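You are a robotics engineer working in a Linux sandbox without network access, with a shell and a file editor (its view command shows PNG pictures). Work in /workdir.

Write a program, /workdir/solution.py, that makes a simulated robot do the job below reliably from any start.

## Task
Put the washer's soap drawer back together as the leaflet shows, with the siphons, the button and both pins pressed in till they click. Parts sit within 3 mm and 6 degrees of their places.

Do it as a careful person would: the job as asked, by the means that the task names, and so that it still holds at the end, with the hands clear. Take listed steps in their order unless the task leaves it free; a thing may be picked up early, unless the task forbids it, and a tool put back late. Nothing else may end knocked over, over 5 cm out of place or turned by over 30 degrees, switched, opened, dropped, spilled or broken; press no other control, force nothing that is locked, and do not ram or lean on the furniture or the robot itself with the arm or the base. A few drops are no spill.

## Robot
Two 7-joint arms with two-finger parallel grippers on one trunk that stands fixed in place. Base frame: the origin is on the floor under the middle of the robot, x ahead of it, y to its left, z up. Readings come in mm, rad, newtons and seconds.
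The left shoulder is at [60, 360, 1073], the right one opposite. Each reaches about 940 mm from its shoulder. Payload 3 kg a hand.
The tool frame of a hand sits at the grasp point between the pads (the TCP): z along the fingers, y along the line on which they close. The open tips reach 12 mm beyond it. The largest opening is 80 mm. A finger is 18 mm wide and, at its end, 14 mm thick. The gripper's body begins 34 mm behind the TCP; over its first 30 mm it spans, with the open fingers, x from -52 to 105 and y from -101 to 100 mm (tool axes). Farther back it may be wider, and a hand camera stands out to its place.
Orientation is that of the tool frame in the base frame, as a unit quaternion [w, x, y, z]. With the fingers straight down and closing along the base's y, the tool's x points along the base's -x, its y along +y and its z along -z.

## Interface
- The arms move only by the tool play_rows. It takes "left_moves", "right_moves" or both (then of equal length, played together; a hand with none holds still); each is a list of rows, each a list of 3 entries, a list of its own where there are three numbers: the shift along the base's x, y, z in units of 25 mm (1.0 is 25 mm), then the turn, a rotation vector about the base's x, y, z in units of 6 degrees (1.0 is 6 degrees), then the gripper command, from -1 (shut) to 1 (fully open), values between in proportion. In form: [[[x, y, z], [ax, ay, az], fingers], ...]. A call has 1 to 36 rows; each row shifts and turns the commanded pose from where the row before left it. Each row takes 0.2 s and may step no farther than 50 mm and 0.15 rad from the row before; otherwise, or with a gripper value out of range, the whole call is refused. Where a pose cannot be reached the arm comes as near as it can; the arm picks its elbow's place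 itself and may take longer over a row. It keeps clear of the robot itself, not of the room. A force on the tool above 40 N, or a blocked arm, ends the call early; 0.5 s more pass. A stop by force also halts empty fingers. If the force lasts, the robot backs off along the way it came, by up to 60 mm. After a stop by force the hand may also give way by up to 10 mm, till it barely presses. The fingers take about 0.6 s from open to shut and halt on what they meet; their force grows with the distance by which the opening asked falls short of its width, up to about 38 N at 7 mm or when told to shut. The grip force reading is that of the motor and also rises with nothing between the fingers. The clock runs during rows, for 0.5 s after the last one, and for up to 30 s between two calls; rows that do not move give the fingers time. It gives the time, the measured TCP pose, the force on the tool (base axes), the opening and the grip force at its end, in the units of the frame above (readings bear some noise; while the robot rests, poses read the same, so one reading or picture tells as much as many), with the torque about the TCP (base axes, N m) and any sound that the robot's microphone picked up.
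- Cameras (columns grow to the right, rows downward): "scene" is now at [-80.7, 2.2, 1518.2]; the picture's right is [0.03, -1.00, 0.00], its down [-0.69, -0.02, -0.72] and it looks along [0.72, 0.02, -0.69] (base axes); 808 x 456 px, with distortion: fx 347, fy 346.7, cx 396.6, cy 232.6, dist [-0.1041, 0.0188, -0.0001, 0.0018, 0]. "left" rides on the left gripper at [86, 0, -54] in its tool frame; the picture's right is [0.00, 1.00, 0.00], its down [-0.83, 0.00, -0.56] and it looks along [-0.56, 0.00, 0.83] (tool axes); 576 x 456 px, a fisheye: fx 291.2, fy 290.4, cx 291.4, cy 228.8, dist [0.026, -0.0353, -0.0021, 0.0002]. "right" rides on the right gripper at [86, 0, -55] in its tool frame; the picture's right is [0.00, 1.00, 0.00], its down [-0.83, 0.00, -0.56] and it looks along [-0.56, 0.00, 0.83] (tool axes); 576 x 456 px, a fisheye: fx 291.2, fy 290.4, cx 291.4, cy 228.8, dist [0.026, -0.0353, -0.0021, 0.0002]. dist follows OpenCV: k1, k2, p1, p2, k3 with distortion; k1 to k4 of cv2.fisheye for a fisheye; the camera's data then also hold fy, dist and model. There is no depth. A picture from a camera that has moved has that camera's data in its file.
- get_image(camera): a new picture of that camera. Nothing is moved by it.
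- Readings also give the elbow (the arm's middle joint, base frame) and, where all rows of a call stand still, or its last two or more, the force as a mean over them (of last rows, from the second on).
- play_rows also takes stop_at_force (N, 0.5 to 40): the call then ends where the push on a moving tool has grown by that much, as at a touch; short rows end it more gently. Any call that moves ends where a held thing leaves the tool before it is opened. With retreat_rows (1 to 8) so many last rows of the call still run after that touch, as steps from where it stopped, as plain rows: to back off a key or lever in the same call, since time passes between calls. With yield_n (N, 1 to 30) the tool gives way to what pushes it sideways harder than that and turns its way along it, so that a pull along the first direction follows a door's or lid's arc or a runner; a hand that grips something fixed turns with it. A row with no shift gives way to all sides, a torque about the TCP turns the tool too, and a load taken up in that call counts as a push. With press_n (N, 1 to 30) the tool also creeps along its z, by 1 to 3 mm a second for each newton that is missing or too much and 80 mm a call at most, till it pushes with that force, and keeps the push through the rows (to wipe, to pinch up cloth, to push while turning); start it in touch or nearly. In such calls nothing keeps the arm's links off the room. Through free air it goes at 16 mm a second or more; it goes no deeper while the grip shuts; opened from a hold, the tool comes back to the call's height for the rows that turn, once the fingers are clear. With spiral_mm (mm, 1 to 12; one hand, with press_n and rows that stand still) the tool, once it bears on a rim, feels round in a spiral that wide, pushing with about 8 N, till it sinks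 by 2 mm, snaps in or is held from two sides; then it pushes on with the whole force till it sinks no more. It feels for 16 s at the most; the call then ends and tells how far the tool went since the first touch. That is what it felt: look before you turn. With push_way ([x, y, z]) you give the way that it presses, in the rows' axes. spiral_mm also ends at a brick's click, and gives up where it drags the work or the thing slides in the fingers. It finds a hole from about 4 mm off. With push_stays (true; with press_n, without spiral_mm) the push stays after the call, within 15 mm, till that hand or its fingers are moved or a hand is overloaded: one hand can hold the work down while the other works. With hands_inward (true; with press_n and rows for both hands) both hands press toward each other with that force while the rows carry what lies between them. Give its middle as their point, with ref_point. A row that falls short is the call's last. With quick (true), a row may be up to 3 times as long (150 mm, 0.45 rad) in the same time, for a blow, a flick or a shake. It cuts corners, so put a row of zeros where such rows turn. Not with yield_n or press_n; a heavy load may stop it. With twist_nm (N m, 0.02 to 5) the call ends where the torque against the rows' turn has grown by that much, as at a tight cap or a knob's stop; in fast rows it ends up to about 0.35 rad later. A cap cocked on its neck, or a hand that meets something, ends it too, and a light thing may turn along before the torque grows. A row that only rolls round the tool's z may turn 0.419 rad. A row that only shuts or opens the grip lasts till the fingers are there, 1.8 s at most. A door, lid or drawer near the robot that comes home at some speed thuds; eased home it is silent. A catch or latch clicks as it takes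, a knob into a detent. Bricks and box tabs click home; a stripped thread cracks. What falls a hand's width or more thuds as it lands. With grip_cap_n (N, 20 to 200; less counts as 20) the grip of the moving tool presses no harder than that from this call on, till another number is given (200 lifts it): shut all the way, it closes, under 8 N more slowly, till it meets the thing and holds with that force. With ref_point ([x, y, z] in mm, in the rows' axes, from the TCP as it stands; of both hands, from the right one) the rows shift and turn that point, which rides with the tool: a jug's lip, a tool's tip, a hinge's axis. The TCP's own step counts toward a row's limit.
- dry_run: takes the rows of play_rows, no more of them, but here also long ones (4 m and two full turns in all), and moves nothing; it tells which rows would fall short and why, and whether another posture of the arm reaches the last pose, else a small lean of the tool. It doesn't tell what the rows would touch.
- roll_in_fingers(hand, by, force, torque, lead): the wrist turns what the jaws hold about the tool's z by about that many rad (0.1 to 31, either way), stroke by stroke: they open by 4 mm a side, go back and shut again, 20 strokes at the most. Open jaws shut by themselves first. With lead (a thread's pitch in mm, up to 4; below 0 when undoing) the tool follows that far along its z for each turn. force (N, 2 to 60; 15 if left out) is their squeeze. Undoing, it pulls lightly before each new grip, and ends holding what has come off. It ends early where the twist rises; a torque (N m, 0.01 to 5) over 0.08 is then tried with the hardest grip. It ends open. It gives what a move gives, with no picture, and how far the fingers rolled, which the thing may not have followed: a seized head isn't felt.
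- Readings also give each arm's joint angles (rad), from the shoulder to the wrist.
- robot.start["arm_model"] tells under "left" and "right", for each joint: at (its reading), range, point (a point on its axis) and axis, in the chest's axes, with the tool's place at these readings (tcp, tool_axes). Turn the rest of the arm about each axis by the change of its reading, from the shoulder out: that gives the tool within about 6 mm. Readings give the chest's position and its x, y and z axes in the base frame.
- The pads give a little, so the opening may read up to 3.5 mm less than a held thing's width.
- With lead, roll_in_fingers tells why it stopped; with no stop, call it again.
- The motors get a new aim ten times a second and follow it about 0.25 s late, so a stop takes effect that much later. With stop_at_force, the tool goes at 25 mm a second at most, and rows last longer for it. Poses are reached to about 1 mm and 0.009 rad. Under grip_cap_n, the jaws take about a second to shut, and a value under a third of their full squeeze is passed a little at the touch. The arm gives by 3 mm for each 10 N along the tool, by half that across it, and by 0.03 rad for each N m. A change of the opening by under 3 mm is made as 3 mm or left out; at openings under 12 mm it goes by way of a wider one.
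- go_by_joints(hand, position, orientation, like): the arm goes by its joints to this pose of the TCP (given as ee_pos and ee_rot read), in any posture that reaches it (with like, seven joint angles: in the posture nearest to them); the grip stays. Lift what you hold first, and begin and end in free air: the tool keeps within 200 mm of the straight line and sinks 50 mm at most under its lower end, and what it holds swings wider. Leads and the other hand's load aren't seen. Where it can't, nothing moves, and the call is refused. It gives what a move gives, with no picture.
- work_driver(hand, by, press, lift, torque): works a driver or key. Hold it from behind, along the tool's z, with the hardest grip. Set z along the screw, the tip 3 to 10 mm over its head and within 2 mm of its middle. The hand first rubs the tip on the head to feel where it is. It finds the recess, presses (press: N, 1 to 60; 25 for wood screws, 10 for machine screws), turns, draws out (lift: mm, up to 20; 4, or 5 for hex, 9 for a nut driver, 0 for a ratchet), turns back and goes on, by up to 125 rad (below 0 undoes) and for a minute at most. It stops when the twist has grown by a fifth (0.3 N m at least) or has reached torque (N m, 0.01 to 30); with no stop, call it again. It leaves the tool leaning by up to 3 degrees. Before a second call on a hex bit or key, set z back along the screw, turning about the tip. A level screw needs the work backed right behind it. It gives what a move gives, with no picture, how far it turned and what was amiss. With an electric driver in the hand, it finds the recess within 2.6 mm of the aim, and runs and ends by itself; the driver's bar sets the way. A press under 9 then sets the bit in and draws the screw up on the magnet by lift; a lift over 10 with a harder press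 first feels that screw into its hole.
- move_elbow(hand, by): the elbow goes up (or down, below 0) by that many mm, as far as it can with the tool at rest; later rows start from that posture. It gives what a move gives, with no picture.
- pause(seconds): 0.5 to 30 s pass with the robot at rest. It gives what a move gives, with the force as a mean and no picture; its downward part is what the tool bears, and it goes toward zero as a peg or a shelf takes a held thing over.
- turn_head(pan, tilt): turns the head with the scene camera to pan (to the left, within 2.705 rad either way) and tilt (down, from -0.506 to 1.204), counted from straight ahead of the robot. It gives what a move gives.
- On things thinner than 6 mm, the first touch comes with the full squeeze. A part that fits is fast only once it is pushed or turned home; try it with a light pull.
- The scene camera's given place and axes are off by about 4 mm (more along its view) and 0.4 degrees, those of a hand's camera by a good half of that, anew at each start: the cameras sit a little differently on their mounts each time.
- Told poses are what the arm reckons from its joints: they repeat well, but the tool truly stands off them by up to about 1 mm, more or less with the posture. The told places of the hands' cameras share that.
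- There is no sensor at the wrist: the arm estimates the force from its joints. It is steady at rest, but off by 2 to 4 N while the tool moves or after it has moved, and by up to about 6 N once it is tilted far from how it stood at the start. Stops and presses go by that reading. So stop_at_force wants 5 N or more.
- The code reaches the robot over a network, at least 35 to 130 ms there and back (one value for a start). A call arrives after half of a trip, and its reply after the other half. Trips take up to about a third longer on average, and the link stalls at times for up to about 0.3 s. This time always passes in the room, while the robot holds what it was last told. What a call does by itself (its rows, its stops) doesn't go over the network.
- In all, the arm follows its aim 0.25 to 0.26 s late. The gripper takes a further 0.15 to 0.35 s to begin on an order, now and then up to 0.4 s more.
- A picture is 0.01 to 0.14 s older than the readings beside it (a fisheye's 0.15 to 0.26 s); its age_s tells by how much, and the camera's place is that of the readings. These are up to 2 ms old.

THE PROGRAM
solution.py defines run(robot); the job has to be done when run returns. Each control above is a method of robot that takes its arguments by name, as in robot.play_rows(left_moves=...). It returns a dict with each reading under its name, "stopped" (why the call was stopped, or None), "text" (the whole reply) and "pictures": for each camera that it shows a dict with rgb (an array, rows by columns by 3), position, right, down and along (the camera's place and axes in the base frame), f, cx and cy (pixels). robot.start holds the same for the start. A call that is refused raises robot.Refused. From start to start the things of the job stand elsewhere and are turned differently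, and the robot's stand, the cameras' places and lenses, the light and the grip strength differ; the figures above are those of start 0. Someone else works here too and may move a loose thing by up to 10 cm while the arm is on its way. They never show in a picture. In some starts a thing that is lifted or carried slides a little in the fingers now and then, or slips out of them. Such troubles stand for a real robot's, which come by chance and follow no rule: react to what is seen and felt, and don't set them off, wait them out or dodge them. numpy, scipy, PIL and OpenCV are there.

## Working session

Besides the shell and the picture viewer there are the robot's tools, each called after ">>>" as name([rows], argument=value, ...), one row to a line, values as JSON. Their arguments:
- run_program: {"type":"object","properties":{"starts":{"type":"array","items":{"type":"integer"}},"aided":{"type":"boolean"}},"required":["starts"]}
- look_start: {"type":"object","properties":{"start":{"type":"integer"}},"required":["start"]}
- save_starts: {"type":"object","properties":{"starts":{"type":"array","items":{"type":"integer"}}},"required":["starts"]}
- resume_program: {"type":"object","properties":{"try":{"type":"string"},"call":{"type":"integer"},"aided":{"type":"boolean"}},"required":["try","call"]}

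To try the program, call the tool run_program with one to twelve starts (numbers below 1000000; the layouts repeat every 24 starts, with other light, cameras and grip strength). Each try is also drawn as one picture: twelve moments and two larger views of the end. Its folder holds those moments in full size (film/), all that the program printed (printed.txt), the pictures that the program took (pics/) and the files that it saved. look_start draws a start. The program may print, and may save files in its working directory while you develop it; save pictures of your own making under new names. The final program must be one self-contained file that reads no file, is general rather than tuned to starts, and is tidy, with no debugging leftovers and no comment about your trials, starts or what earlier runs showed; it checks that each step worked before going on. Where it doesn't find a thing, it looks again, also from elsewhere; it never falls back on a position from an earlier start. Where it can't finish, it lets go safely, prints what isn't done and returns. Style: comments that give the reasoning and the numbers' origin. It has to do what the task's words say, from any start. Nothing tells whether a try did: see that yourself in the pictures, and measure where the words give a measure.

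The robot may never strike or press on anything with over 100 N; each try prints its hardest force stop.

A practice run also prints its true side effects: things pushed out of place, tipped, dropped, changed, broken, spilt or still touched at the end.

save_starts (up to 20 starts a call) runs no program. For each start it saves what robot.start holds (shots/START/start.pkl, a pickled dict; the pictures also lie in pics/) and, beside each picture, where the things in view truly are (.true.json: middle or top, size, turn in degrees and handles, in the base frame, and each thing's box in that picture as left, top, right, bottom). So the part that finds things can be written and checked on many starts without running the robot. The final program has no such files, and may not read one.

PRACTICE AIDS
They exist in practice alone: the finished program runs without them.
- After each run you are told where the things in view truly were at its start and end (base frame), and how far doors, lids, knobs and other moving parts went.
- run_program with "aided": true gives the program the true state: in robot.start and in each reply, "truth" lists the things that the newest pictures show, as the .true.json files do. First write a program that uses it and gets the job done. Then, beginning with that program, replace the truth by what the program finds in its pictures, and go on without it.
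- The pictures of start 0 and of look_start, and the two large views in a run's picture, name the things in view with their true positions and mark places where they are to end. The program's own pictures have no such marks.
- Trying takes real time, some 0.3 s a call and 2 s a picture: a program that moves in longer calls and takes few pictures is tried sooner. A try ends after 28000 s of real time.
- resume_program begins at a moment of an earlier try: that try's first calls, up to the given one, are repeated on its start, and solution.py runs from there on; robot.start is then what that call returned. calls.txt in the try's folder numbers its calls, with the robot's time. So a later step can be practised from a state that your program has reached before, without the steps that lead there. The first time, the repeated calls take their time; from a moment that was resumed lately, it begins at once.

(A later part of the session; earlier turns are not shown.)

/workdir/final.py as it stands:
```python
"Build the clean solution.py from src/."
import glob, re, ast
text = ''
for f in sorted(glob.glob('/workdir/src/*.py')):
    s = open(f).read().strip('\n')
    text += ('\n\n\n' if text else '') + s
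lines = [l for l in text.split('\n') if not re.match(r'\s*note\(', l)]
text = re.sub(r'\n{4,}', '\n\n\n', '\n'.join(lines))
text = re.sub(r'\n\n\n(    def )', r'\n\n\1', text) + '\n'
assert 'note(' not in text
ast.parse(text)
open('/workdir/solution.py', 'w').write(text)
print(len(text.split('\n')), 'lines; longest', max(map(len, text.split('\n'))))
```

>>> run_program(starts=[149,150,151,152,153,154,155,156,158,159,160,161])

```text
start 149: the program ran to its end; ended at 955 s after 515 calls; force stops 1, the hardest at 40 N; side effects: none; picture: runs/044_start149/film.png
truly, at the start (base frame, mm): soap drawer body middle [774.0, -3.0, 772.0], turned 4.0 degrees; strainer middle [761.0, 206.0, 778.0], turned -51.0 degrees; gel gate middle [793.0, 167.0, 779.0], turned -51.0 degrees; prewash divider middle [730.0, 245.0, 778.0], turned -51.0 degrees; softener cup middle [579.0, 252.0, 762.0], turned -82.0 degrees; bleach cup middle [688.0, 419.0, 762.0], turned 8.0 degrees; cup cover middle [557.0, 83.0, 749.0], turned 89.0 degrees; drawer front middle [564.0, -254.0, 775.0], turned -57.0 degrees; softener siphon middle [603.0, -467.0, 751.0], turned 44.0 degrees; bleach siphon middle [618.0, -353.0, 751.0], turned -2.0 degrees; release button middle [836.0, -194.0, 751.0], turned 134.0 degrees; locking pin middle [552.0, -119.0, 748.0], turned -108.0 degrees; locking pin middle [678.0, -149.0, 748.0], turned -153.0 degrees; draining block middle [761.0, 206.0, 751.0], turned -51.0 degrees; pin holder middle [730.0, -350.0, 752.0], turned -90.0 degrees
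truly, at the end (base frame, mm): soap drawer body middle [629.0, 52.0, 772.0], turned 169.0 degrees; strainer middle [729.0, 60.0, 776.0], turned -11.0 degrees; gel gate middle [663.0, 73.0, 777.0], turned -11.0 degrees; prewash divider middle [603.0, 84.0, 777.0], turned -11.0 degrees; softener cup middle [658.0, 6.0, 766.0], turned -11.0 degrees; bleach cup middle [590.0, 20.0, 766.0], turned 169.0 degrees; cup cover middle [623.0, 13.0, 804.0], turned 169.0 degrees; drawer front middle [515.0, 75.0, 775.0], turned 169.0 degrees; softener siphon middle [658.0, 6.0, 781.0], turned -55.0 degrees; bleach siphon middle [590.0, 20.0, 781.0], turned 169.0 degrees; release button middle [723.0, -6.0, 794.0], turned -102.0 degrees; locking pin middle [538.0, 112.0, 796.0], turned -91.0 degrees; locking pin middle [522.0, 30.0, 796.0], turned -107.0 degrees
All parts were fitted.

start 150: the program ran to its end; ended at 782 s after 418 calls; force stops 0; side effects: none; picture: runs/044_start150/film.png
truly, at the start (base frame, mm): soap drawer body middle [600.0, 19.0, 772.0], turned 24.0 degrees; strainer middle [679.0, 295.0, 778.0], turned -101.0 degrees; gel gate middle [669.0, 246.0, 779.0], turned -101.0 degrees; prewash divider middle [689.0, 344.0, 778.0], turned -101.0 degrees; softener cup middle [530.0, 364.0, 762.0], turned 156.0 degrees; bleach cup middle [455.0, 227.0, 762.0], turned 46.0 degrees; cup cover middle [378.0, -10.0, 749.0], turned -67.0 degrees; drawer front middle [655.0, -206.0, 775.0], turned 88.0 degrees; softener siphon middle [474.0, -156.0, 751.0], turned 59.0 degrees; bleach siphon middle [418.0, -319.0, 751.0], turned -72.0 degrees; release button middle [686.0, -124.0, 751.0], turned -169.0 degrees; locking pin middle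 [770.0, -246.0, 748.0], turned -109.0 degrees; locking pin middle [763.0, -453.0, 748.0], turned 41.0 degrees; pin holder middle [580.0, -400.0, 752.0], turned -90.0 degrees; draining block middle [679.0, 295.0, 751.0], turned -101.0 degrees; leaflet middle [853.0, 16.0, 873.0], turned -90.0 degrees
truly, at the end (base frame, mm): soap drawer body middle [579.0, 50.0, 772.0], turned -172.0 degrees; strainer middle [669.0, 91.0, 776.0], turned -172.0 degrees; gel gate middle [603.0, 82.0, 777.0], turned -172.0 degrees; prewash divider middle [543.0, 74.0, 777.0], turned -172.0 degrees; softener cup middle [619.0, 17.0, 766.0], turned -172.0 degrees; bleach cup middle [553.0, 7.0, 766.0], turned 8.0 degrees; cup cover middle [586.0, 12.0, 804.0], turned 8.0 degrees; drawer front middle [462.0, 34.0, 775.0], turned -172.0 degrees; softener siphon middle [619.0, 17.0, 781.0], turned -180.0 degrees; bleach siphon middle [553.0, 7.0, 781.0], turned -172.0 degrees; release button middle [686.0, 26.0, 794.0], turned 115.0 degrees; locking pin middle [484.0, -6.0, 796.0], turned 87.0 degrees; locking pin middle [472.0, 77.0, 796.0], turned -70.0 degrees; pin holder middle [580.0, -400.0, 752.0], turned -90.0 degrees
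All parts were fitted.

start 151: the program ran to its end; ended at 824 s after 423 calls; force stops 0; side effects: none; picture: runs/044_start151/film.png
truly, at the start (base frame, mm): soap drawer body middle [805.0, -85.0, 772.0], turned 82.0 degrees; strainer middle [782.0, 188.0, 778.0], turned -111.0 degrees; gel gate middle [764.0, 141.0, 779.0], turned -111.0 degrees; prewash divider middle [800.0, 235.0, 778.0], turned -111.0 degrees; softener cup middle [632.0, -55.0, 762.0], turned -131.0 degrees; bleach cup middle [594.0, 231.0, 762.0], turned 31.0 degrees; cup cover middle [536.0, 39.0, 749.0], turned -98.0 degrees; drawer front middle [923.0, -356.0, 775.0], turned 135.0 degrees; softener siphon middle [573.0, -323.0, 751.0], turned -39.0 degrees; bleach siphon middle [645.0, -470.0, 751.0], turned 96.0 degrees; release button middle [629.0, -403.0, 751.0], turned -130.0 degrees; locking pin middle [540.0, -99.0, 748.0], turned 155.0 degrees; locking pin middle [749.0, -470.0, 748.0], turned -173.0 degrees; draining block middle [782.0, 188.0, 751.0], turned -111.0 degrees; pin holder middle [730.0, -400.0, 752.0], turned -90.0 degrees
truly, at the end (base frame, mm): soap drawer body middle [658.0, -38.0, 772.0], turned -99.0 degrees; strainer middle [645.0, 61.0, 776.0], turned 81.0 degrees; gel gate middle [636.0, -6.0, 777.0], turned 81.0 degrees; prewash divider middle [626.0, -65.0, 777.0], turned 81.0 degrees; softener cup middle [702.0, -8.0, 766.0], turned 81.0 degrees; bleach cup middle [692.0, -77.0, 766.0], turned -99.0 degrees; cup cover middle [697.0, -43.0, 804.0], turned 81.0 degrees; drawer front middle [641.0, -154.0, 775.0], turned -99.0 degrees; softener siphon middle [702.0, -8.0, 781.0], turned -99.0 degrees; bleach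 siphon middle [692.0, -77.0, 781.0], turned -100.0 degrees; release button middle [712.0, 57.0, 794.0], turned -177.0 degrees; locking pin middle [685.0, -145.0, 796.0], turned 157.0 degrees; locking pin middle [602.0, -132.0, 796.0], turned 163.0 degrees
All parts were fitted.

start 152: the program ran to its end; ended at 717 s after 395 calls; force stops 1, the hardest at 40 N; side effects: none; picture: runs/044_start152/film.png
truly, at the start (base frame, mm): soap drawer body middle [594.0, 128.0, 772.0], turned -174.0 degrees; strainer middle [724.0, 355.0, 778.0], turned -87.0 degrees; gel gate middle [726.0, 305.0, 779.0], turned -87.0 degrees; prewash divider middle [722.0, 405.0, 778.0], turned -87.0 degrees; softener cup middle [584.0, 319.0, 762.0], turned -64.0 degrees; bleach cup middle [491.0, 420.0, 762.0], turned -94.0 degrees; cup cover middle [812.0, 78.0, 749.0], turned -110.0 degrees; drawer front middle [852.0, -334.0, 775.0], turned 169.0 degrees; softener siphon middle [522.0, -12.0, 751.0], turned -85.0 degrees; bleach siphon middle [697.0, -71.0, 751.0], turned 162.0 degrees; release button middle [498.0, -304.0, 751.0], turned -100.0 degrees; locking pin middle [639.0, -408.0, 748.0], turned -88.0 degrees; locking pin middle [618.0, -161.0, 748.0], turned 109.0 degrees; pin holder middle [680.0, -350.0, 752.0], turned -90.0 degrees; draining block middle [724.0, 355.0, 751.0], turned -87.0 degrees
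truly, at the end (base frame, mm): soap drawer body middle [592.0, 125.0, 772.0], turned -173.0 degrees; strainer middle [684.0, 163.0, 776.0], turned -173.0 degrees; gel gate middle [618.0, 156.0, 777.0], turned -173.0 degrees; prewash divider middle [558.0, 149.0, 777.0], turned -173.0 degrees; softener cup middle [633.0, 91.0, 766.0], turned 7.0 degrees; bleach cup middle [565.0, 82.0, 766.0], turned 8.0 degrees; cup cover middle [598.0, 86.0, 804.0], turned 7.0 degrees; drawer front middle [476.0, 112.0, 775.0], turned -173.0 degrees; softener siphon middle [633.0, 91.0, 781.0], turned -172.0 degrees; bleach siphon middle [565.0, 82.0, 781.0], turned -174.0 degrees; release button middle [699.0, 99.0, 794.0], turned 97.0 degrees; locking pin middle [487.0, 155.0, 797.0], turned 89.0 degrees; locking pin middle [497.0, 71.0, 796.0], turned 105.0 degrees; pin holder middle [680.0, -350.0, 752.0], turned -90.0 degrees
All parts were fitted.

start 153: the program ran to its end; ended at 898 s after 462 calls; force stops 0; side effects: none; picture: runs/044_start153/film.png
truly, at the start (base frame, mm): soap drawer body middle [703.0, -70.0, 772.0], turned 11.0 degrees; strainer middle [726.0, 332.0, 778.0], turned -80.0 degrees; gel gate middle [734.0, 283.0, 779.0], turned -80.0 degrees; prewash divider middle [717.0, 381.0, 778.0], turned -80.0 degrees; softener cup middle [613.0, 470.0, 762.0], turned 70.0 degrees; bleach cup middle [534.0, 369.0, 762.0], turned 91.0 degrees; cup cover middle [559.0, 93.0, 749.0], turned -161.0 degrees; drawer front middle [547.0, -460.0, 775.0], turned 50.0 degrees; softener siphon middle [445.0, -131.0, 751.0], turned -86.0 degrees; bleach siphon middle [656.0, -203.0, 751.0], turned -30.0 degrees; release button middle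 [846.0, -281.0, 751.0], turned -89.0 degrees; locking pin middle [760.0, -210.0, 748.0], turned -168.0 degrees; locking pin middle [559.0, -192.0, 748.0], turned 82.0 degrees; pin holder middle [680.0, -350.0, 752.0], turned -90.0 degrees; draining block middle [726.0, 332.0, 751.0], turned -80.0 degrees
truly, at the end (base frame, mm): soap drawer body middle [611.0, -39.0, 772.0], turned -159.0 degrees; strainer middle [690.0, 20.0, 776.0], turned 20.0 degrees; gel gate middle [628.0, -3.0, 777.0], turned -160.0 degrees; prewash divider middle [572.0, -24.0, 777.0], turned 21.0 degrees; softener cup middle [658.0, -62.0, 766.0], turned 20.0 degrees; bleach cup middle [594.0, -88.0, 766.0], turned -159.0 degrees; cup cover middle [626.0, -75.0, 804.0], turned -160.0 degrees; drawer front middle [501.0, -80.0, 775.0], turned -160.0 degrees; softener siphon middle [658.0, -62.0, 781.0], turned -178.0 degrees; bleach siphon middle [594.0, -88.0, 781.0], turned -160.0 degrees; release button middle [721.0, -40.0, 794.0], turned 111.0 degrees; locking pin middle [501.0, -36.0, 796.0], turned 96.0 degrees; locking pin middle [531.0, -114.0, 796.0], turned 100.0 degrees; pin holder middle [680.0, -350.0, 752.0], turned -90.0 degrees
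All parts were fitted.

start 154: the program ran to its end; ended at 740 s after 402 calls; force stops 0; side effects: none; picture: runs/044_start154/film.png
truly, at the start (base frame, mm): soap drawer body middle [790.0, 26.0, 772.0], turned -84.0 degrees; strainer middle [819.0, 292.0, 778.0], turned -72.0 degrees; gel gate middle [835.0, 245.0, 779.0], turned -72.0 degrees; prewash divider middle [804.0, 340.0, 778.0], turned -72.0 degrees; softener cup middle [537.0, 197.0, 762.0], turned 6.0 degrees; bleach cup middle [496.0, 46.0, 762.0], turned -123.0 degrees; cup cover middle [595.0, -106.0, 749.0], turned 36.0 degrees; drawer front middle [834.0, -217.0, 775.0], turned -179.0 degrees; softener siphon middle [737.0, -319.0, 751.0], turned -175.0 degrees; bleach siphon middle [687.0, -233.0, 751.0], turned 117.0 degrees; release button middle [818.0, -354.0, 751.0], turned 171.0 degrees; locking pin middle [621.0, -254.0, 748.0], turned 169.0 degrees; locking pin middle [597.0, -341.0, 748.0], turned 78.0 degrees; draining block middle [819.0, 292.0, 751.0], turned -72.0 degrees; pin holder middle [730.0, -400.0, 752.0], turned -90.0 degrees
truly, at the end (base frame, mm): soap drawer body middle [678.0, 137.0, 772.0], turned -85.0 degrees; strainer middle [641.0, 230.0, 776.0], turned -85.0 degrees; gel gate middle [648.0, 163.0, 777.0], turned -85.0 degrees; prewash divider middle [653.0, 103.0, 777.0], turned -85.0 degrees; softener cup middle [713.0, 177.0, 766.0], turned 95.0 degrees; bleach cup middle [720.0, 108.0, 766.0], turned 96.0 degrees; cup cover middle [717.0, 142.0, 804.0], turned 95.0 degrees; drawer front middle [689.0, 21.0, 775.0], turned -84.0 degrees; softener siphon middle [713.0, 177.0, 781.0], turned -86.0 degrees; bleach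 siphon middle [720.0, 108.0, 781.0], turned -86.0 degrees; release button middle [707.0, 243.0, 794.0], turned 175.0 degrees; locking pin middle [729.0, 40.0, 796.0], turned 177.0 degrees; locking pin middle [646.0, 32.0, 796.0], turned 174.0 degrees
All parts were fitted.

start 155: the program ran to its end; ended at 717 s after 397 calls; force stops 0; side effects: none; picture: runs/044_start155/film.png
truly, at the start (base frame, mm): soap drawer body middle [588.0, 143.0, 772.0], turned 79.0 degrees; strainer middle [660.0, 383.0, 778.0], turned -69.0 degrees; gel gate middle [678.0, 337.0, 779.0], turned -69.0 degrees; prewash divider middle [642.0, 430.0, 778.0], turned -69.0 degrees; softener cup middle [782.0, 213.0, 762.0], turned 98.0 degrees; bleach cup middle [642.0, 559.0, 762.0], turned -89.0 degrees; cup cover middle [484.0, 485.0, 749.0], turned 68.0 degrees; drawer front middle [618.0, -335.0, 775.0], turned 98.0 degrees; softener siphon middle [789.0, -87.0, 751.0], turned -106.0 degrees; bleach siphon middle [442.0, 167.0, 751.0], turned 131.0 degrees; release button middle [515.0, -116.0, 751.0], turned 12.0 degrees; locking pin middle [745.0, -30.0, 748.0], turned -102.0 degrees; locking pin middle [541.0, -237.0, 748.0], turned 149.0 degrees; draining block middle [660.0, 383.0, 751.0], turned -69.0 degrees; pin holder middle [680.0, -250.0, 752.0], turned -90.0 degrees
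truly, at the end (base frame, mm): soap drawer body middle [600.0, 117.0, 772.0], turned -117.0 degrees; strainer middle [618.0, 215.0, 776.0], turned -116.0 degrees; gel gate middle [588.0, 155.0, 777.0], turned -117.0 degrees; prewash divider middle [561.0, 101.0, 777.0], turned -117.0 degrees; softener cup middle [650.0, 132.0, 766.0], turned 64.0 degrees; bleach cup middle [621.0, 71.0, 766.0], turned -117.0 degrees; cup cover middle [636.0, 101.0, 804.0], turned 64.0 degrees; drawer front middle [547.0, 12.0, 775.0], turned -117.0 degrees; softener siphon middle [650.0, 132.0, 781.0], turned -117.0 degrees; bleach siphon middle [621.0, 71.0, 781.0], turned -116.0 degrees; release button middle [681.0, 192.0, 794.0], turned 153.0 degrees; locking pin middle [517.0, 46.0, 797.0], turned 143.0 degrees; locking pin middle [592.0, 8.0, 796.0], turned 145.0 degrees; draining block middle [660.0, 383.0, 751.0], turned -69.0 degrees
All parts were fitted.

start 156: the program ran to its end; ended at 857 s after 447 calls; force stops 0; side effects: none; picture: runs/044_start156/film.png
truly, at the start (base frame, mm): soap drawer body middle [797.0, 30.0, 772.0], turned 138.0 degrees; strainer middle [735.0, 294.0, 778.0], turned -113.0 degrees; gel gate middle [716.0, 248.0, 779.0], turned -113.0 degrees; prewash divider middle [755.0, 341.0, 778.0], turned -113.0 degrees; softener cup middle [562.0, 383.0, 762.0], turned 172.0 degrees; bleach cup middle [592.0, 150.0, 762.0], turned 109.0 degrees; cup cover middle [571.0, -9.0, 749.0], turned 60.0 degrees; drawer front middle [836.0, -205.0, 775.0], turned -170.0 degrees; softener siphon middle [677.0, -162.0, 751.0], turned 109.0 degrees; bleach siphon middle [741.0, -186.0, 751.0], turned -83.0 degrees;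 release button middle [676.0, -244.0, 751.0], turned -141.0 degrees; locking pin middle [572.0, -376.0, 748.0], turned -80.0 degrees; locking pin middle [543.0, -310.0, 748.0], turned -149.0 degrees; draining block middle [735.0, 294.0, 751.0], turned -113.0 degrees; pin holder middle [780.0, -350.0, 752.0], turned -90.0 degrees
truly, at the end (base frame, mm): soap drawer body middle [707.0, 73.0, 772.0], turned -117.0 degrees; strainer middle [726.0, 171.0, 776.0], turned 62.0 degrees; gel gate middle [695.0, 111.0, 777.0], turned 63.0 degrees; prewash divider middle [668.0, 58.0, 777.0], turned 63.0 degrees; softener cup middle [758.0, 87.0, 766.0], turned -117.0 degrees; bleach cup middle [727.0, 26.0, 766.0], turned -117.0 degrees; cup cover middle [742.0, 56.0, 804.0], turned -117.0 degrees; drawer front middle [653.0, -31.0, 775.0], turned -117.0 degrees; softener siphon middle [758.0, 87.0, 781.0], turned -118.0 degrees; bleach siphon middle [727.0, 26.0, 781.0], turned -125.0 degrees; release button middle [789.0, 146.0, 794.0], turned 166.0 degrees; locking pin middle [698.0, -36.0, 796.0], turned -69.0 degrees; locking pin middle [623.0, 2.0, 796.0], turned 142.0 degrees
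All parts were fitted.

start 158: the program ran to its end; ended at 758 s after 412 calls; force stops 0; side effects: none; picture: runs/044_start158/film.png
truly, at the start (base frame, mm): soap drawer body middle [524.0, 65.0, 772.0], turned 26.0 degrees; strainer middle [708.0, 343.0, 778.0], turned -105.0 degrees; gel gate middle [695.0, 295.0, 779.0], turned -105.0 degrees; prewash divider middle [721.0, 391.0, 778.0], turned -105.0 degrees; softener cup middle [718.0, -11.0, 762.0], turned 122.0 degrees; bleach cup middle [482.0, 376.0, 762.0], turned -117.0 degrees; cup cover middle [693.0, -217.0, 749.0], turned -11.0 degrees; drawer front middle [410.0, -149.0, 775.0], turned 1.0 degrees; softener siphon middle [695.0, -434.0, 751.0], turned 179.0 degrees; bleach siphon middle [555.0, -423.0, 751.0], turned -169.0 degrees; release button middle [856.0, -284.0, 751.0], turned -26.0 degrees; locking pin middle [769.0, -343.0, 748.0], turned -110.0 degrees; locking pin middle [549.0, -98.0, 748.0], turned -40.0 degrees; draining block middle [708.0, 343.0, 751.0], turned -105.0 degrees; pin holder middle [630.0, -350.0, 752.0], turned -90.0 degrees
truly, at the end (base frame, mm): soap drawer body middle [527.0, 68.0, 772.0], turned 26.0 degrees; strainer middle [452.0, 1.0, 776.0], turned 26.0 degrees; gel gate middle [513.0, 30.0, 777.0], turned 26.0 degrees; prewash divider middle [567.0, 57.0, 777.0], turned 26.0 degrees; softener cup middle [477.0, 87.0, 766.0], turned -154.0 degrees; bleach cup middle [539.0, 117.0, 766.0], turned -154.0 degrees; cup cover middle [508.0, 102.0, 804.0], turned 26.0 degrees; drawer front middle [632.0, 119.0, 775.0], turned 26.0 degrees; softener siphon middle [477.0, 87.0, 781.0], turned -152.0 degrees; bleach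 siphon middle [539.0, 117.0, 781.0], turned -156.0 degrees; release button middle [418.0, 57.0, 794.0], turned 132.0 degrees; locking pin middle [636.0, 74.0, 796.0], turned 123.0 degrees; locking pin middle [599.0, 150.0, 796.0], turned 125.0 degrees; pin holder middle [630.0, -350.0, 752.0], turned -90.0 degrees
All parts were fitted.

start 159: the program ran to its end; ended at 853 s after 451 calls; force stops 0; side effects: none; picture: runs/044_start159/film.png
truly, at the start (base frame, mm): soap drawer body middle [728.0, 112.0, 772.0], turned 106.0 degrees; strainer middle [766.0, 354.0, 778.0], turned -59.0 degrees; gel gate middle [792.0, 311.0, 779.0], turned -59.0 degrees; prewash divider middle [741.0, 397.0, 778.0], turned -59.0 degrees; softener cup middle [483.0, 297.0, 762.0], turned -119.0 degrees; bleach cup middle [507.0, 482.0, 762.0], turned 77.0 degrees; cup cover middle [513.0, 138.0, 749.0], turned -93.0 degrees; drawer front middle [725.0, -137.0, 775.0], turned 176.0 degrees; softener siphon middle [590.0, -88.0, 751.0], turned 112.0 degrees; bleach siphon middle [520.0, 3.0, 751.0], turned 141.0 degrees; release button middle [648.0, -308.0, 751.0], turned -32.0 degrees; locking pin middle [484.0, -172.0, 748.0], turned -114.0 degrees; locking pin middle [661.0, -70.0, 748.0], turned -106.0 degrees; pin holder middle [680.0, -250.0, 752.0], turned -90.0 degrees; draining block middle [766.0, 354.0, 751.0], turned -59.0 degrees
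truly, at the end (base frame, mm): soap drawer body middle [670.0, 177.0, 772.0], turned -73.0 degrees; strainer middle [616.0, 261.0, 776.0], turned -73.0 degrees; gel gate middle [636.0, 197.0, 777.0], turned -73.0 degrees; prewash divider middle [654.0, 139.0, 777.0], turned -73.0 degrees; softener cup middle [697.0, 223.0, 766.0], turned -73.0 degrees; bleach cup middle [717.0, 157.0, 766.0], turned 107.0 degrees; cup cover middle [707.0, 190.0, 804.0], turned 106.0 degrees; drawer front middle [704.0, 65.0, 775.0], turned -74.0 degrees; softener siphon middle [697.0, 223.0, 781.0], turned -72.0 degrees; bleach siphon middle [717.0, 157.0, 781.0], turned -74.0 degrees; release button middle [678.0, 287.0, 794.0], turned -87.0 degrees; locking pin middle [740.0, 92.0, 796.0], turned 31.0 degrees; locking pin middle [659.0, 68.0, 796.0], turned -138.0 degrees
All parts were fitted.

start 160: the program ran to its end; ended at 903 s after 479 calls; force stops 0; side effects: none; picture: runs/044_start160/film.png
truly, at the start (base frame, mm): soap drawer body middle [780.0, 63.0, 772.0], turned -156.0 degrees; strainer middle [610.0, 415.0, 778.0], turned -86.0 degrees; gel gate middle [613.0, 365.0, 779.0], turned -86.0 degrees; prewash divider middle [607.0, 465.0, 778.0], turned -86.0 degrees; softener cup middle [509.0, 379.0, 762.0], turned -98.0 degrees; bleach cup middle [688.0, 578.0, 762.0], turned 17.0 degrees; cup cover middle [541.0, 59.0, 749.0], turned -52.0 degrees; drawer front middle [570.0, -160.0, 775.0], turned 10.0 degrees; softener siphon middle [833.0, -104.0, 751.0], turned 75.0 degrees; bleach siphon middle [590.0, -284.0, 751.0], turned 165.0 degrees; release button middle [772.0, -191.0, 751.0], turned 70.0 degrees; locking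 pin middle [762.0, -111.0, 748.0], turned -8.0 degrees; locking pin middle [651.0, -194.0, 748.0], turned -91.0 degrees; pin holder middle [730.0, -250.0, 752.0], turned -90.0 degrees; draining block middle [610.0, 415.0, 751.0], turned -86.0 degrees
truly, at the end (base frame, mm): soap drawer body middle [747.0, 199.0, 772.0], turned 69.0 degrees; strainer middle [738.0, 100.0, 776.0], turned 69.0 degrees; gel gate middle [762.0, 162.0, 777.0], turned 69.0 degrees; prewash divider middle [784.0, 219.0, 777.0], turned 69.0 degrees; softener cup middle [698.0, 179.0, 766.0], turned 69.0 degrees; bleach cup middle [722.0, 244.0, 766.0], turned -111.0 degrees; cup cover middle [709.0, 211.0, 804.0], turned 69.0 degrees; drawer front middle [788.0, 308.0, 775.0], turned 69.0 degrees; softener siphon middle [698.0, 179.0, 781.0], turned -103.0 degrees; bleach siphon middle [722.0, 244.0, 781.0], turned -101.0 degrees; release button middle [674.0, 117.0, 794.0], turned 163.0 degrees; locking pin middle [823.0, 279.0, 796.0], turned 151.0 degrees; locking pin middle [744.0, 309.0, 796.0], turned 149.0 degrees; draining block middle [610.0, 415.0, 751.0], turned -86.0 degrees
All parts were fitted.

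start 161: the program ran to its end; ended at 803 s after 427 calls; force stops 0; side effects: none; picture: runs/044_start161/film.png
truly, at the start (base frame, mm): soap drawer body middle [738.0, 53.0, 772.0], turned -11.0 degrees; strainer middle [810.0, 254.0, 778.0], turned -67.0 degrees; gel gate middle [829.0, 208.0, 779.0], turned -67.0 degrees; prewash divider middle [790.0, 300.0, 778.0], turned -67.0 degrees; softener cup middle [522.0, 142.0, 762.0], turned 80.0 degrees; bleach cup middle [676.0, 347.0, 762.0], turned -88.0 degrees; cup cover middle [522.0, -37.0, 749.0], turned -76.0 degrees; drawer front middle [838.0, -165.0, 775.0], turned 2.0 degrees; softener siphon middle [765.0, -116.0, 751.0], turned -105.0 degrees; bleach siphon middle [583.0, -191.0, 751.0], turned 110.0 degrees; release button middle [693.0, -80.0, 751.0], turned -24.0 degrees; locking pin middle [647.0, -257.0, 748.0], turned -113.0 degrees; locking pin middle [823.0, -472.0, 748.0], turned 176.0 degrees; pin holder middle [730.0, -400.0, 752.0], turned -90.0 degrees
truly, at the end (base frame, mm): soap drawer body middle [674.0, 132.0, 772.0], turned -72.0 degrees; strainer middle [619.0, 215.0, 776.0], turned -72.0 degrees; gel gate middle [639.0, 151.0, 777.0], turned -72.0 degrees; prewash divider middle [658.0, 94.0, 777.0], turned -72.0 degrees; softener cup middle [700.0, 178.0, 766.0], turned -72.0 degrees; bleach cup middle [721.0, 112.0, 766.0], turned 108.0 degrees; cup cover middle [710.0, 145.0, 804.0], turned 108.0 degrees; drawer front middle [709.0, 21.0, 775.0], turned -72.0 degrees; softener siphon middle [700.0, 178.0, 781.0], turned -59.0 degrees; bleach siphon middle [721.0, 112.0, 781.0], turned -71.0 degrees; release button middle [680.0,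 242.0, 794.0], turned -172.0 degrees; locking pin middle [665.0, 23.0, 796.0], turned -152.0 degrees; locking pin middle [745.0, 48.0, 796.0], turned -176.0 degrees
All parts were fitted.
```

```bash
cd /workdir; cat > t70.py <<'E'
import numpy as np
# true end poses of run 044, copied from the tool's reply: x, y, z, yaw
names=['body','strainer','gate','divider','soft cup','bleach cup','cover','front','soft siphon','bleach siphon','button','pin','pin']
R={
149:[(629,52,772,169),(729,60,776,-11),(663,73,777,-11),(603,84,777,-11),(658,6,766,-11),(590,20,766,169),(623,13,804,169),(515,75,775,169),(658,6,781,0),(590,20,781,0),(723,-6,794,0),(538,112,796,0),(522,30,796,0)],
150:[(579,50,772,-172),(669,91,776,-172),(603,82,777,-172),(543,74,777,-172),(619,17,766,-172),(553,7,766,8),(586,12,804,8),(462,34,775,-172),(619,17,781,0),(553,7,781,0),(686,26,794,0),(484,-6,796,0),(472,77,796,0)],
151:[(658,-38,772,-99),(645,61,776,81),(636,-6,777,81),(626,-65,777,81),(702,-8,766,81),(692,-77,766,-99),(697,-43,804,81),(641,-154,775,-99),(702,-8,781,0),(692,-77,781,0),(712,57,794,0),(685,-145,796,0),(602,-132,796,0)],
152:[(592,125,772,-173),(684,163,776,-173),(618,156,777,-173),(558,149,777,-173),(633,91,766,7),(565,82,766,8),(598,86,804,7),(476,112,775,-173),(633,91,781,0),(565,82,781,0),(699,99,794,0),(487,155,797,0),(497,71,796,0)],
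153:[(611,-39,772,-159),(690,20,776,20),(628,-3,777,-160),(572,-24,777,21),(658,-62,766,20),(594,-88,766,-159),(626,-75,804,-160),(501,-80,775,-160),(658,-62,781,0),(594,-88,781,0),(721,-40,794,0),(501,-36,796,0),(531,-114,796,0)],
154:[(678,137,772,-85),(641,230,776,-85),(648,163,777,-85),(653,103,777,-85),(713,177,766,95),(720,108,766,96),(717,142,804,95),(689,21,775,-84),(713,177,781,0),(720,108,781,0),(707,243,794,0),(729,40,796,0),(646,32,796,0)],
155:[(600,117,772,-117),(618,215,776,-116),(588,155,777,-117),(561,101,777,-117),(650,132,766,64),(621,71,766,-117),(636,101,804,64),(547,12,775,-117),(650,132,781,0),(621,71,781,0),(681,192,794,0),(517,46,797,0),(592,8,796,0)],
156:[(707,73,772,-117),(726,171,776,62),(695,111,777,63),(668,58,777,63),(758,87,766,-117),(727,26,766,-117),(742,56,804,-117),(653,-31,775,-117),(758,87,781,0),(727,26,781,0),(789,146,794,0),(698,-36,796,0),(623,2,796,0)],
158:[(527,68,772,26),(452,1,776,26),(513,30,777,26),(567,57,777,26),(477,87,766,-154),(539,117,766,-154),(508,102,804,26),(632,119,775,26),(477,87,781,0),(539,117,781,0),(418,57,794,0),(636,74,796,0),(599,150,796,0)],
159:[(670,177,772,-73),(616,261,776,-73),(636,197,777,-73),(654,139,777,-73),(697,223,766,-73),(717,157,766,107),(707,190,804,106),(704,65,775,-74),(697,223,781,0),(717,157,781,0),(678,287,794,0),(740,92,796,0),(659,68,796,0)],
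160:[(747,199,772,69),(738,100,776,69),(762,162,777,69),(784,219,777,69),(698,179,766,69),(722,244,766,-111),(709,211,804,69),(788,308,775,69),(698,179,781,0),(722,244,781,0),(674,117,794,0),(823,279,796,0),(744,309,796,0)],
161:[(674,132,772,-72),(619,215,776,-72),(639,151,777,-72),(658,94,777,-72),(700,178,766,-72),(721,112,766,108),(710,145,804,108),(709,21,775,-72),(700,178,781,0),(721,112,781,0),(680,242,794,0),(665,23,796,0),(745,48,796,0)]}
want=np.array([(-92,-27.5),(-25,-27.5),(35,-27.5),(-32,39),(36,39),(2,39),(120.5,0),(-32,39),(36,39),(-98.5,39),(105,42),(105,-42)])
for s,r in R.items():
    r=np.array(r,float); a=np.radians(r[0,3]); M=np.array([[np.cos(a),-np.sin(a)],[np.sin(a),np.cos(a)]])
    p=(r[1:,:2]-r[0,:2])@M+[3.5,0]
    if p[-2,1]<0: p[-2:]=p[-2:][::-1].copy()
    d=np.linalg.norm(p-want,axis=1); yaw=np.abs((r[1:8,3]-r[0,3]+90)%180-90)
    print(s,'worst %.1f mm (%s), worst turn %.0f deg'%(d.max(),names[1+d.argmax()],yaw.max()))
E
python t70.py; cat runs/044_start149/printed.txt; cat runs/044_start152/printed.txt; grep -n -i -v "play_rows$\|get_image$" runs/044_start149/calls.txt | head; ls runs/044_start149
```

```text
149 worst 1.9 mm (soft cup), worst turn 0 deg
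150 worst 1.5 mm (divider), worst turn 0 deg
151 worst 1.4 mm (pin), worst turn 0 deg
152 worst 1.3 mm (front), worst turn 1 deg
153 worst 1.4 mm (button), worst turn 1 deg
154 worst 1.4 mm (soft cup), worst turn 1 deg
155 worst 1.8 mm (button), worst turn 1 deg
156 worst 1.0 mm (button), worst turn 1 deg
158 worst 1.4 mm (button), worst turn 0 deg
159 worst 1.2 mm (button), worst turn 1 deg
160 worst 1.2 mm (cover), worst turn 0 deg
161 worst 1.2 mm (front), worst turn 0 deg
All parts were fitted.
All parts were fitted.
264:264 489.8 s go_by_joints
477:477 877.9 s go_by_joints
calls.txt
film
film.png
pics
printed.txt
solution.py
```

View /workdir/runs/044_start149/film.png

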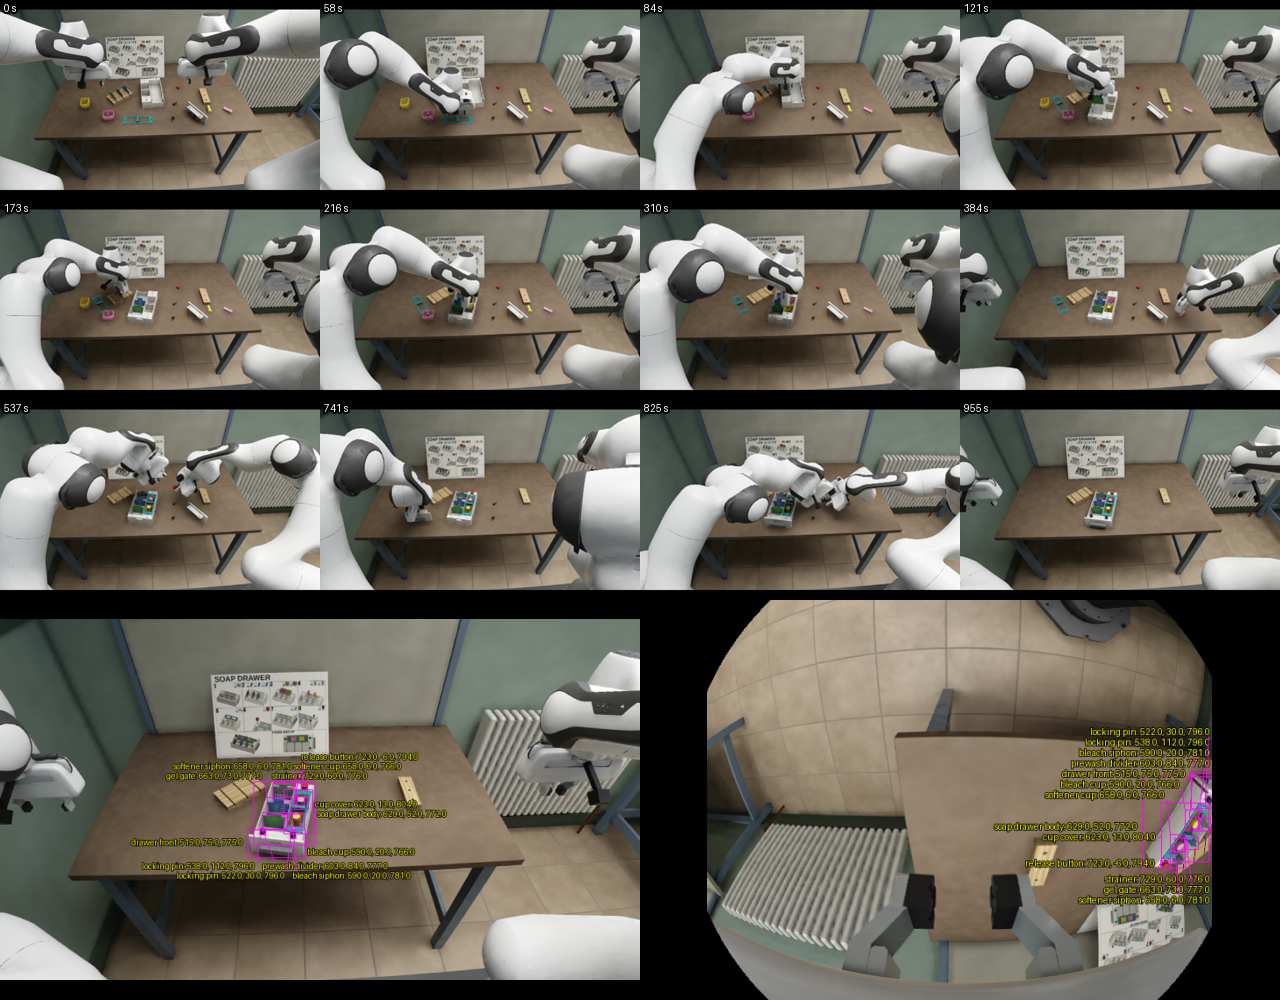

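View /workdir/runs/044_start152/film.png

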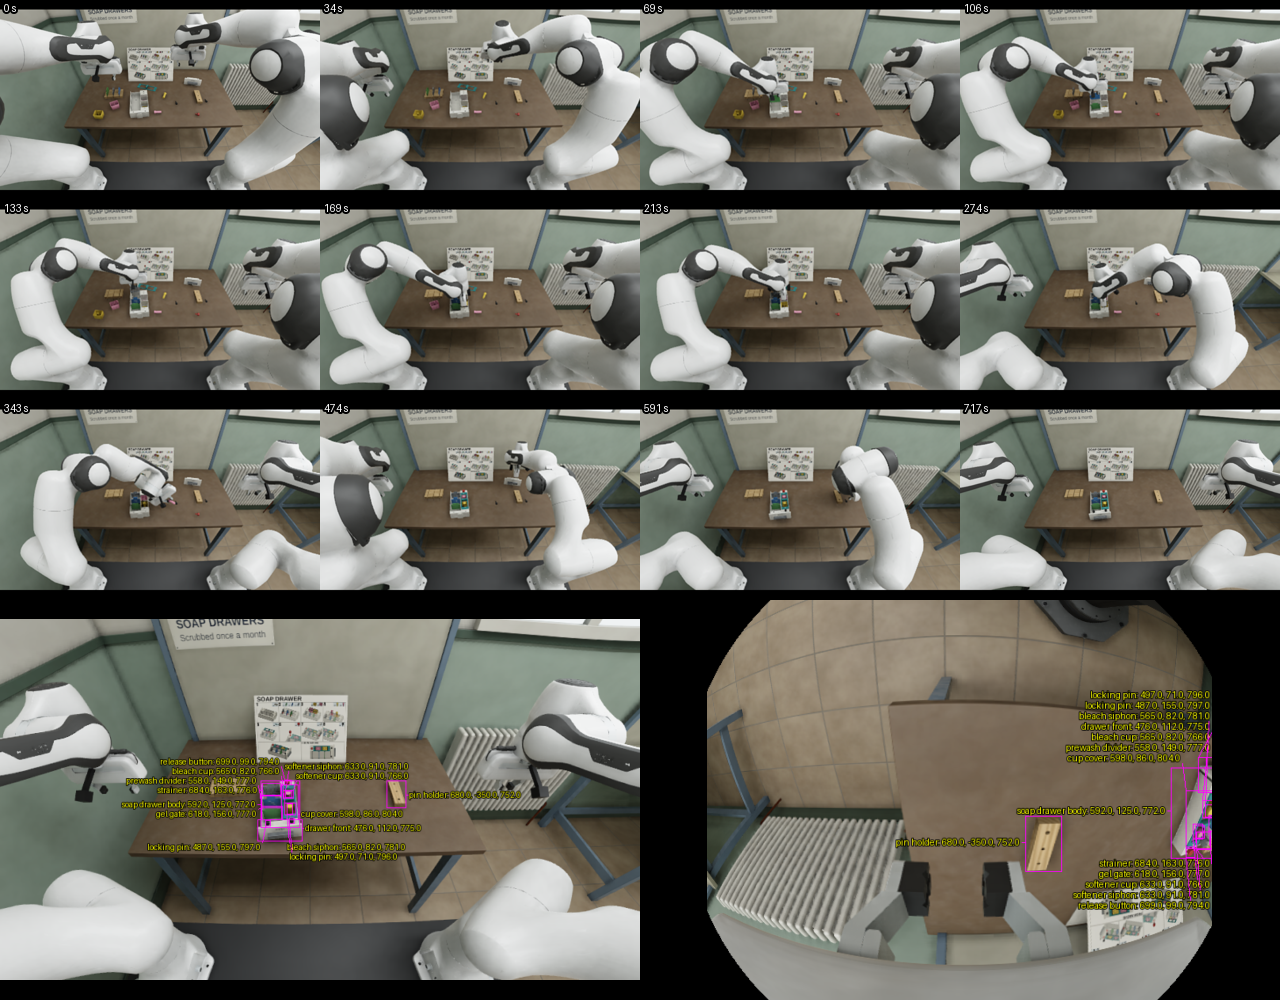

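```bash
cd /workdir; cat > t71.py <<'E'
import sys,re
for run in sys.argv[1:]:
    L=[l.split() for l in open(f'runs/{run}/calls.txt') if re.match(r'\d+ ',l)]
    t=0; out=[]
    for l in L:
        d=float(l[1])-t; t=float(l[1])
        out.append(f'\n[{l[0]}]I' if l[3]=='get_image' else f'{d:.1f}' if l[3]=='play_rows' else l[3])
    print(run,' '.join(out).replace('\n',' '))
E
python t71.py 044_start152; ls runs/044_start152/pics | grep png | wc -l
```

```text
044_start152 2.7 3.4 1.9  [4]I 2.3  [6]I 5.8  [8]I 2.1  [10]I 5.6 2.0  [13]I 2.3  [15]I 5.6  [17]I 2.2  [19]I 5.6 13.1  [22]I 1.5 1.2 2.2 1.2 2.0 1.2 4.2  [30]I 1.7  [32]I 1.2 0.7 2.0 2.8 1.6 2.1 1.6  [40]I 3.9  [42]I 1.8 1.1 2.2 1.2 2.0 1.1 4.1  [50]I 1.7  [52]I 1.2 0.8 2.0 2.7 1.6 1.8 1.6  [60]I 4.1  [62]I 1.5 1.1 2.2 1.2 2.2 1.1 4.1  [70]I 1.7  [72]I 1.1 0.8 2.0 2.7 1.6 1.6 1.5  [80]I 6.7  [82]I 1.7 1.4 2.2 1.1 2.0 1.2 6.1  [90]I 2.2  [92]I 1.3 0.8 1.9 2.8 1.6 2.0 1.5  [100]I 3.1  [102]I 1.9 1.1 2.2 1.2 2.0 1.2 5.4  [110]I 1.9  [112]I 1.3 0.8 1.9 2.8 1.6 1.6 1.5  [120]I 3.9  [122]I 1.9 1.4 2.2 1.2 1.9 1.2 3.7  [130]I 4.4 1.4 3.2 1.9 2.6 1.2  [137]I 1.2 4.8 4.6  [141]I 1.9  [143]I 2.0 0.8 1.8 1.5  [148]I 2.1 0.9 7.2 1.4 1.8  [154]I 1.3  [156]I 2.1 0.9 7.2 1.8 1.5 1.2 1.2 1.2 1.1 1.2 1.2 1.6 1.6 3.1  [171]I 2.1 1.4 2.2 1.2 1.9 1.2 2.7  [179]I 2.0 go_by_joints 3.6 1.4 3.1 2.0 1.8 1.2  [188]I 1.3 3.6 4.4  [192]I 2.0  [194]I 2.2 0.9 2.0 1.9 1.6 1.2 1.2 1.1 1.2 1.2 1.2 1.8 1.5 5.1  [209]I 1.5 1.2 2.2 1.1 2.0 1.2 4.4  [217]I 1.8  [219]I 1.4 0.7 2.0 0.8 1.6 2.2 1.5  [227]I 4.5  [229]I 1.7 1.1 2.2 1.2 2.0 1.1 2.7  [237]I 2.2 go_by_joints 2.6 1.4 3.2 2.0 1.7 1.2  [246]I 1.2 5.4 3.6  [250]I 2.0  [252]I 1.4 0.8 1.9 1.0 1.6 1.2 1.2 1.2 1.2 1.1 1.2 1.2 1.4 1.7 1.6 4.7  [269]I 1.7 1.2 2.1 1.2 2.0 1.3 4.8  [277]I 2.0  [279]I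 1.8 1.0 1.8 1.3  [284]I 1.6 1.1 7.2 2.8 1.5 1.1 1.6  [292]I 5.3 6.4  [295]I 1.7 1.2 2.1 1.2 2.0 1.1 3.9  [303]I 4.1 1.4 3.2 1.9 1.8 1.2  [310]I 1.2 4.8 2.8  [314]I 1.7  [316]I 1.4 0.9 2.0 1.2 1.2 1.2 1.2 1.1 1.2 1.2 1.3 1.2 1.2 1.2 1.1 1.2 1.6 1.6 5.6  [336]I 1.6 1.4 2.2 1.1 2.0 1.2 6.6 2.2 1.7 1.6  [347]I 4.4 3.0 go_by_joints 5.1  [352]I 1.8 1.2 2.2 1.1 2.0 1.2 5.1  [360]I 3.5 1.4 3.2 1.9 1.6 1.2  [367]I 1.5 5.2 3.6  [371]I 1.9  [373]I 1.4 1.0 1.9 1.2 1.6 1.1 1.2 1.0 1.6 1.5 5.2 3.0 go_by_joints 6.6  [388]I 3.6  [390]I 3.6  [392]I 3.6  [394]I 4.9
74
```

```bash
cd /workdir; grep -l "passed its limit" runs/*/log.txt | tail -20; for f in $(grep -l "passed its limit" runs/03[2-9]*/log.txt runs/04*/log.txt); do echo == $f; grep -B3 -A2 "passed its limit" $f | cut -c1-170; done | head -90
```

```text
runs/013_start8/log.txt
runs/018_start8/log.txt
runs/020_start20/log.txt
runs/021_start27/log.txt
runs/022_start32/log.txt
runs/025_start30/log.txt
runs/027_start48/log.txt
runs/028_start54/log.txt
runs/028_start60/log.txt
runs/028_start64/log.txt
runs/032_start76/log.txt
runs/035_start102/log.txt
runs/035_start108/log.txt
runs/042_start135/log.txt
runs/043_start148/log.txt
== runs/032_start76/log.txt
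[369] grasp second pin 5.2 5.997518914955435
[371] travel right 786 1.6 0.3 [-0.8  1.4  1.2  1.8  0.4  0.7  1.6]
[372] load second pin v081 0.97/33 [ 0.1 -0.   1.2  0.1  0.1  0.1] 5.2
[373]    >> stopped in row 21 (left hand): the force on the tool passed its limit at 40 N (the readings are from after the stop); the commanded pose is now the measured o
[373] travel left 933 21.2 0.4 [ 0.6  0.9 -0.5  1.7  1.9  1.7 -0.9]
[374] TROUBLE the left hand met something on its way
[376] travel right 869 0.4 0.3 [-0.8  1.4  1.2  1.8  0.4  0.7  1.6]
[377] load second pin v082 1.00/32 [ 0.  -0.   1.2 -0.   0.2  0.1] 5.2
[378]    >> stopped in row 21 (left hand): the force on the tool passed its limit at 40 N (the readings are from after the stop); the commanded pose is now the measured o
[378] travel left 934 20.7 0.2 [ 0.6  0.9 -0.6  1.7  1.9  1.7 -0.9]
[379] TROUBLE the left hand met something on its way
== runs/035_start102/log.txt
[257] travel right 930 1.3 0.2 [ 1.9  0.7 -2.4  2.6  0.5  1.2 -0.9]
[259] locate button v058 0.82 0.86/71 [ 0.   0.7 -0.6  0.8  0.   0. ]
[264] grasp button 28.9 29.0
[267]    >> stopped in row 4 (left hand): the force on the tool passed its limit at 40 N (the readings are from after the stop); the commanded pose is now the measured on
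[267] travel left 822 22.4 0.3 [ 1.1  1.1 -0.4  1.2 -0.4  0.9 -1.3]
[268] TROUBLE the left hand met something on its way
== runs/035_start108/log.txt
[328] load front v064 0.93/298 [-0.5 -0.1 -0.2  0.1  0.2  0. ] 7.5
[330] down [-0.3 -0.7 53.1 -0.3  0.2 -0. ] F [ 1.9  0.8 -1.3] 7.5
[333] down [-0.3  0.3 -0.6 -0.3  0.2 -0.2] F [0.5 0.5 3. ] 7.6
[334]    >> stopped in row 1 (right hand): the force on the tool passed its limit at 40 N (the readings are from after the stop); the commanded pose is now the measured o
[336] SEATED front true []
[336] == checkpoint first pin
== runs/042_start135/log.txt
[553] load front v155 0.91/287 [-0.2  0.1 -0.3  0.1  0.2  0.1] 7.6
[555] down [-0.5  0.2 53.9 -0.1 -0.  -0.3] F [-0.2  1.8 -1.4] 7.6
[558] down [ 0.1 -0.  -0.6 -0.   0.2 -0.4] F [-0.7  1.3  1.9] 7.6
[559]    >> stopped in row 1 (right hand): the force on the tool passed its limit at 40 N (the readings are from after the stop); the commanded pose is now the measured o
[561] SEATED front true []
[561] == checkpoint first pin
== runs/043_start148/log.txt
[371] press [-0.   0.   3.3 -0.  -0.  -0. ] F [-5.2  2.1 16.6] 14.6
[372]    >> heard: snap
[372] press [ 0.  -0.  -0.5 -0.  -0.  -0. ] F [-5.7  2.3 11.3] 14.6
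[375]    >> stopped in row 1 (left hand): the force on the tool passed its limit at 40 N (the readings are from after the stop); the commanded pose is now the measured on
[375] snapped True
[375] SEATED first pin true []
[375] == checkpoint second pin
[376]    >> stopped in row 1 (left hand): the force on the tool passed its limit at 40 N (the readings are from after the stop); the commanded pose is now the measured on
[376] travel left 842 494.0 10.0 [ 0.6  0.5 -0.2  2.1  0.2  0.5  0.1]
[377] TROUBLE the left hand met something on its way
```

```bash
cd /workdir; grep -h -o "passed its limit at [0-9]* N" runs/*/log.txt | sort | uniq -c; cat > solution.py <<'E'
def run(robot):
    s=robot.start
    print(s['text'])
    hand='left' if s['left_opening']<s['right_opening'] else 'right'
    for k in range(3):
        r=robot.play_rows(**{hand+'_moves':[[[0,0,0],[0,0,0],15/40-1]]*4})
        print('-----',k); print('\n'.join(l for l in r['text'].split('\n') if not l.startswith(('chest','head','left' if hand=='right' else 'right'))))
    robot.get_image(camera=hand)
E
```

```text
     14 passed its limit at 40 N
      2 passed its limit at 41 N
      5 passed its limit at 42 N
      1 passed its limit at 43 N
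      1 passed its limit at 44 N
      8 passed its limit at 45 N
     10 passed its limit at 46 N
      8 passed its limit at 47 N
      2 passed its limit at 48 N
      2 passed its limit at 51 N
      2 passed its limit at 54 N
      2 passed its limit at 55 N
```

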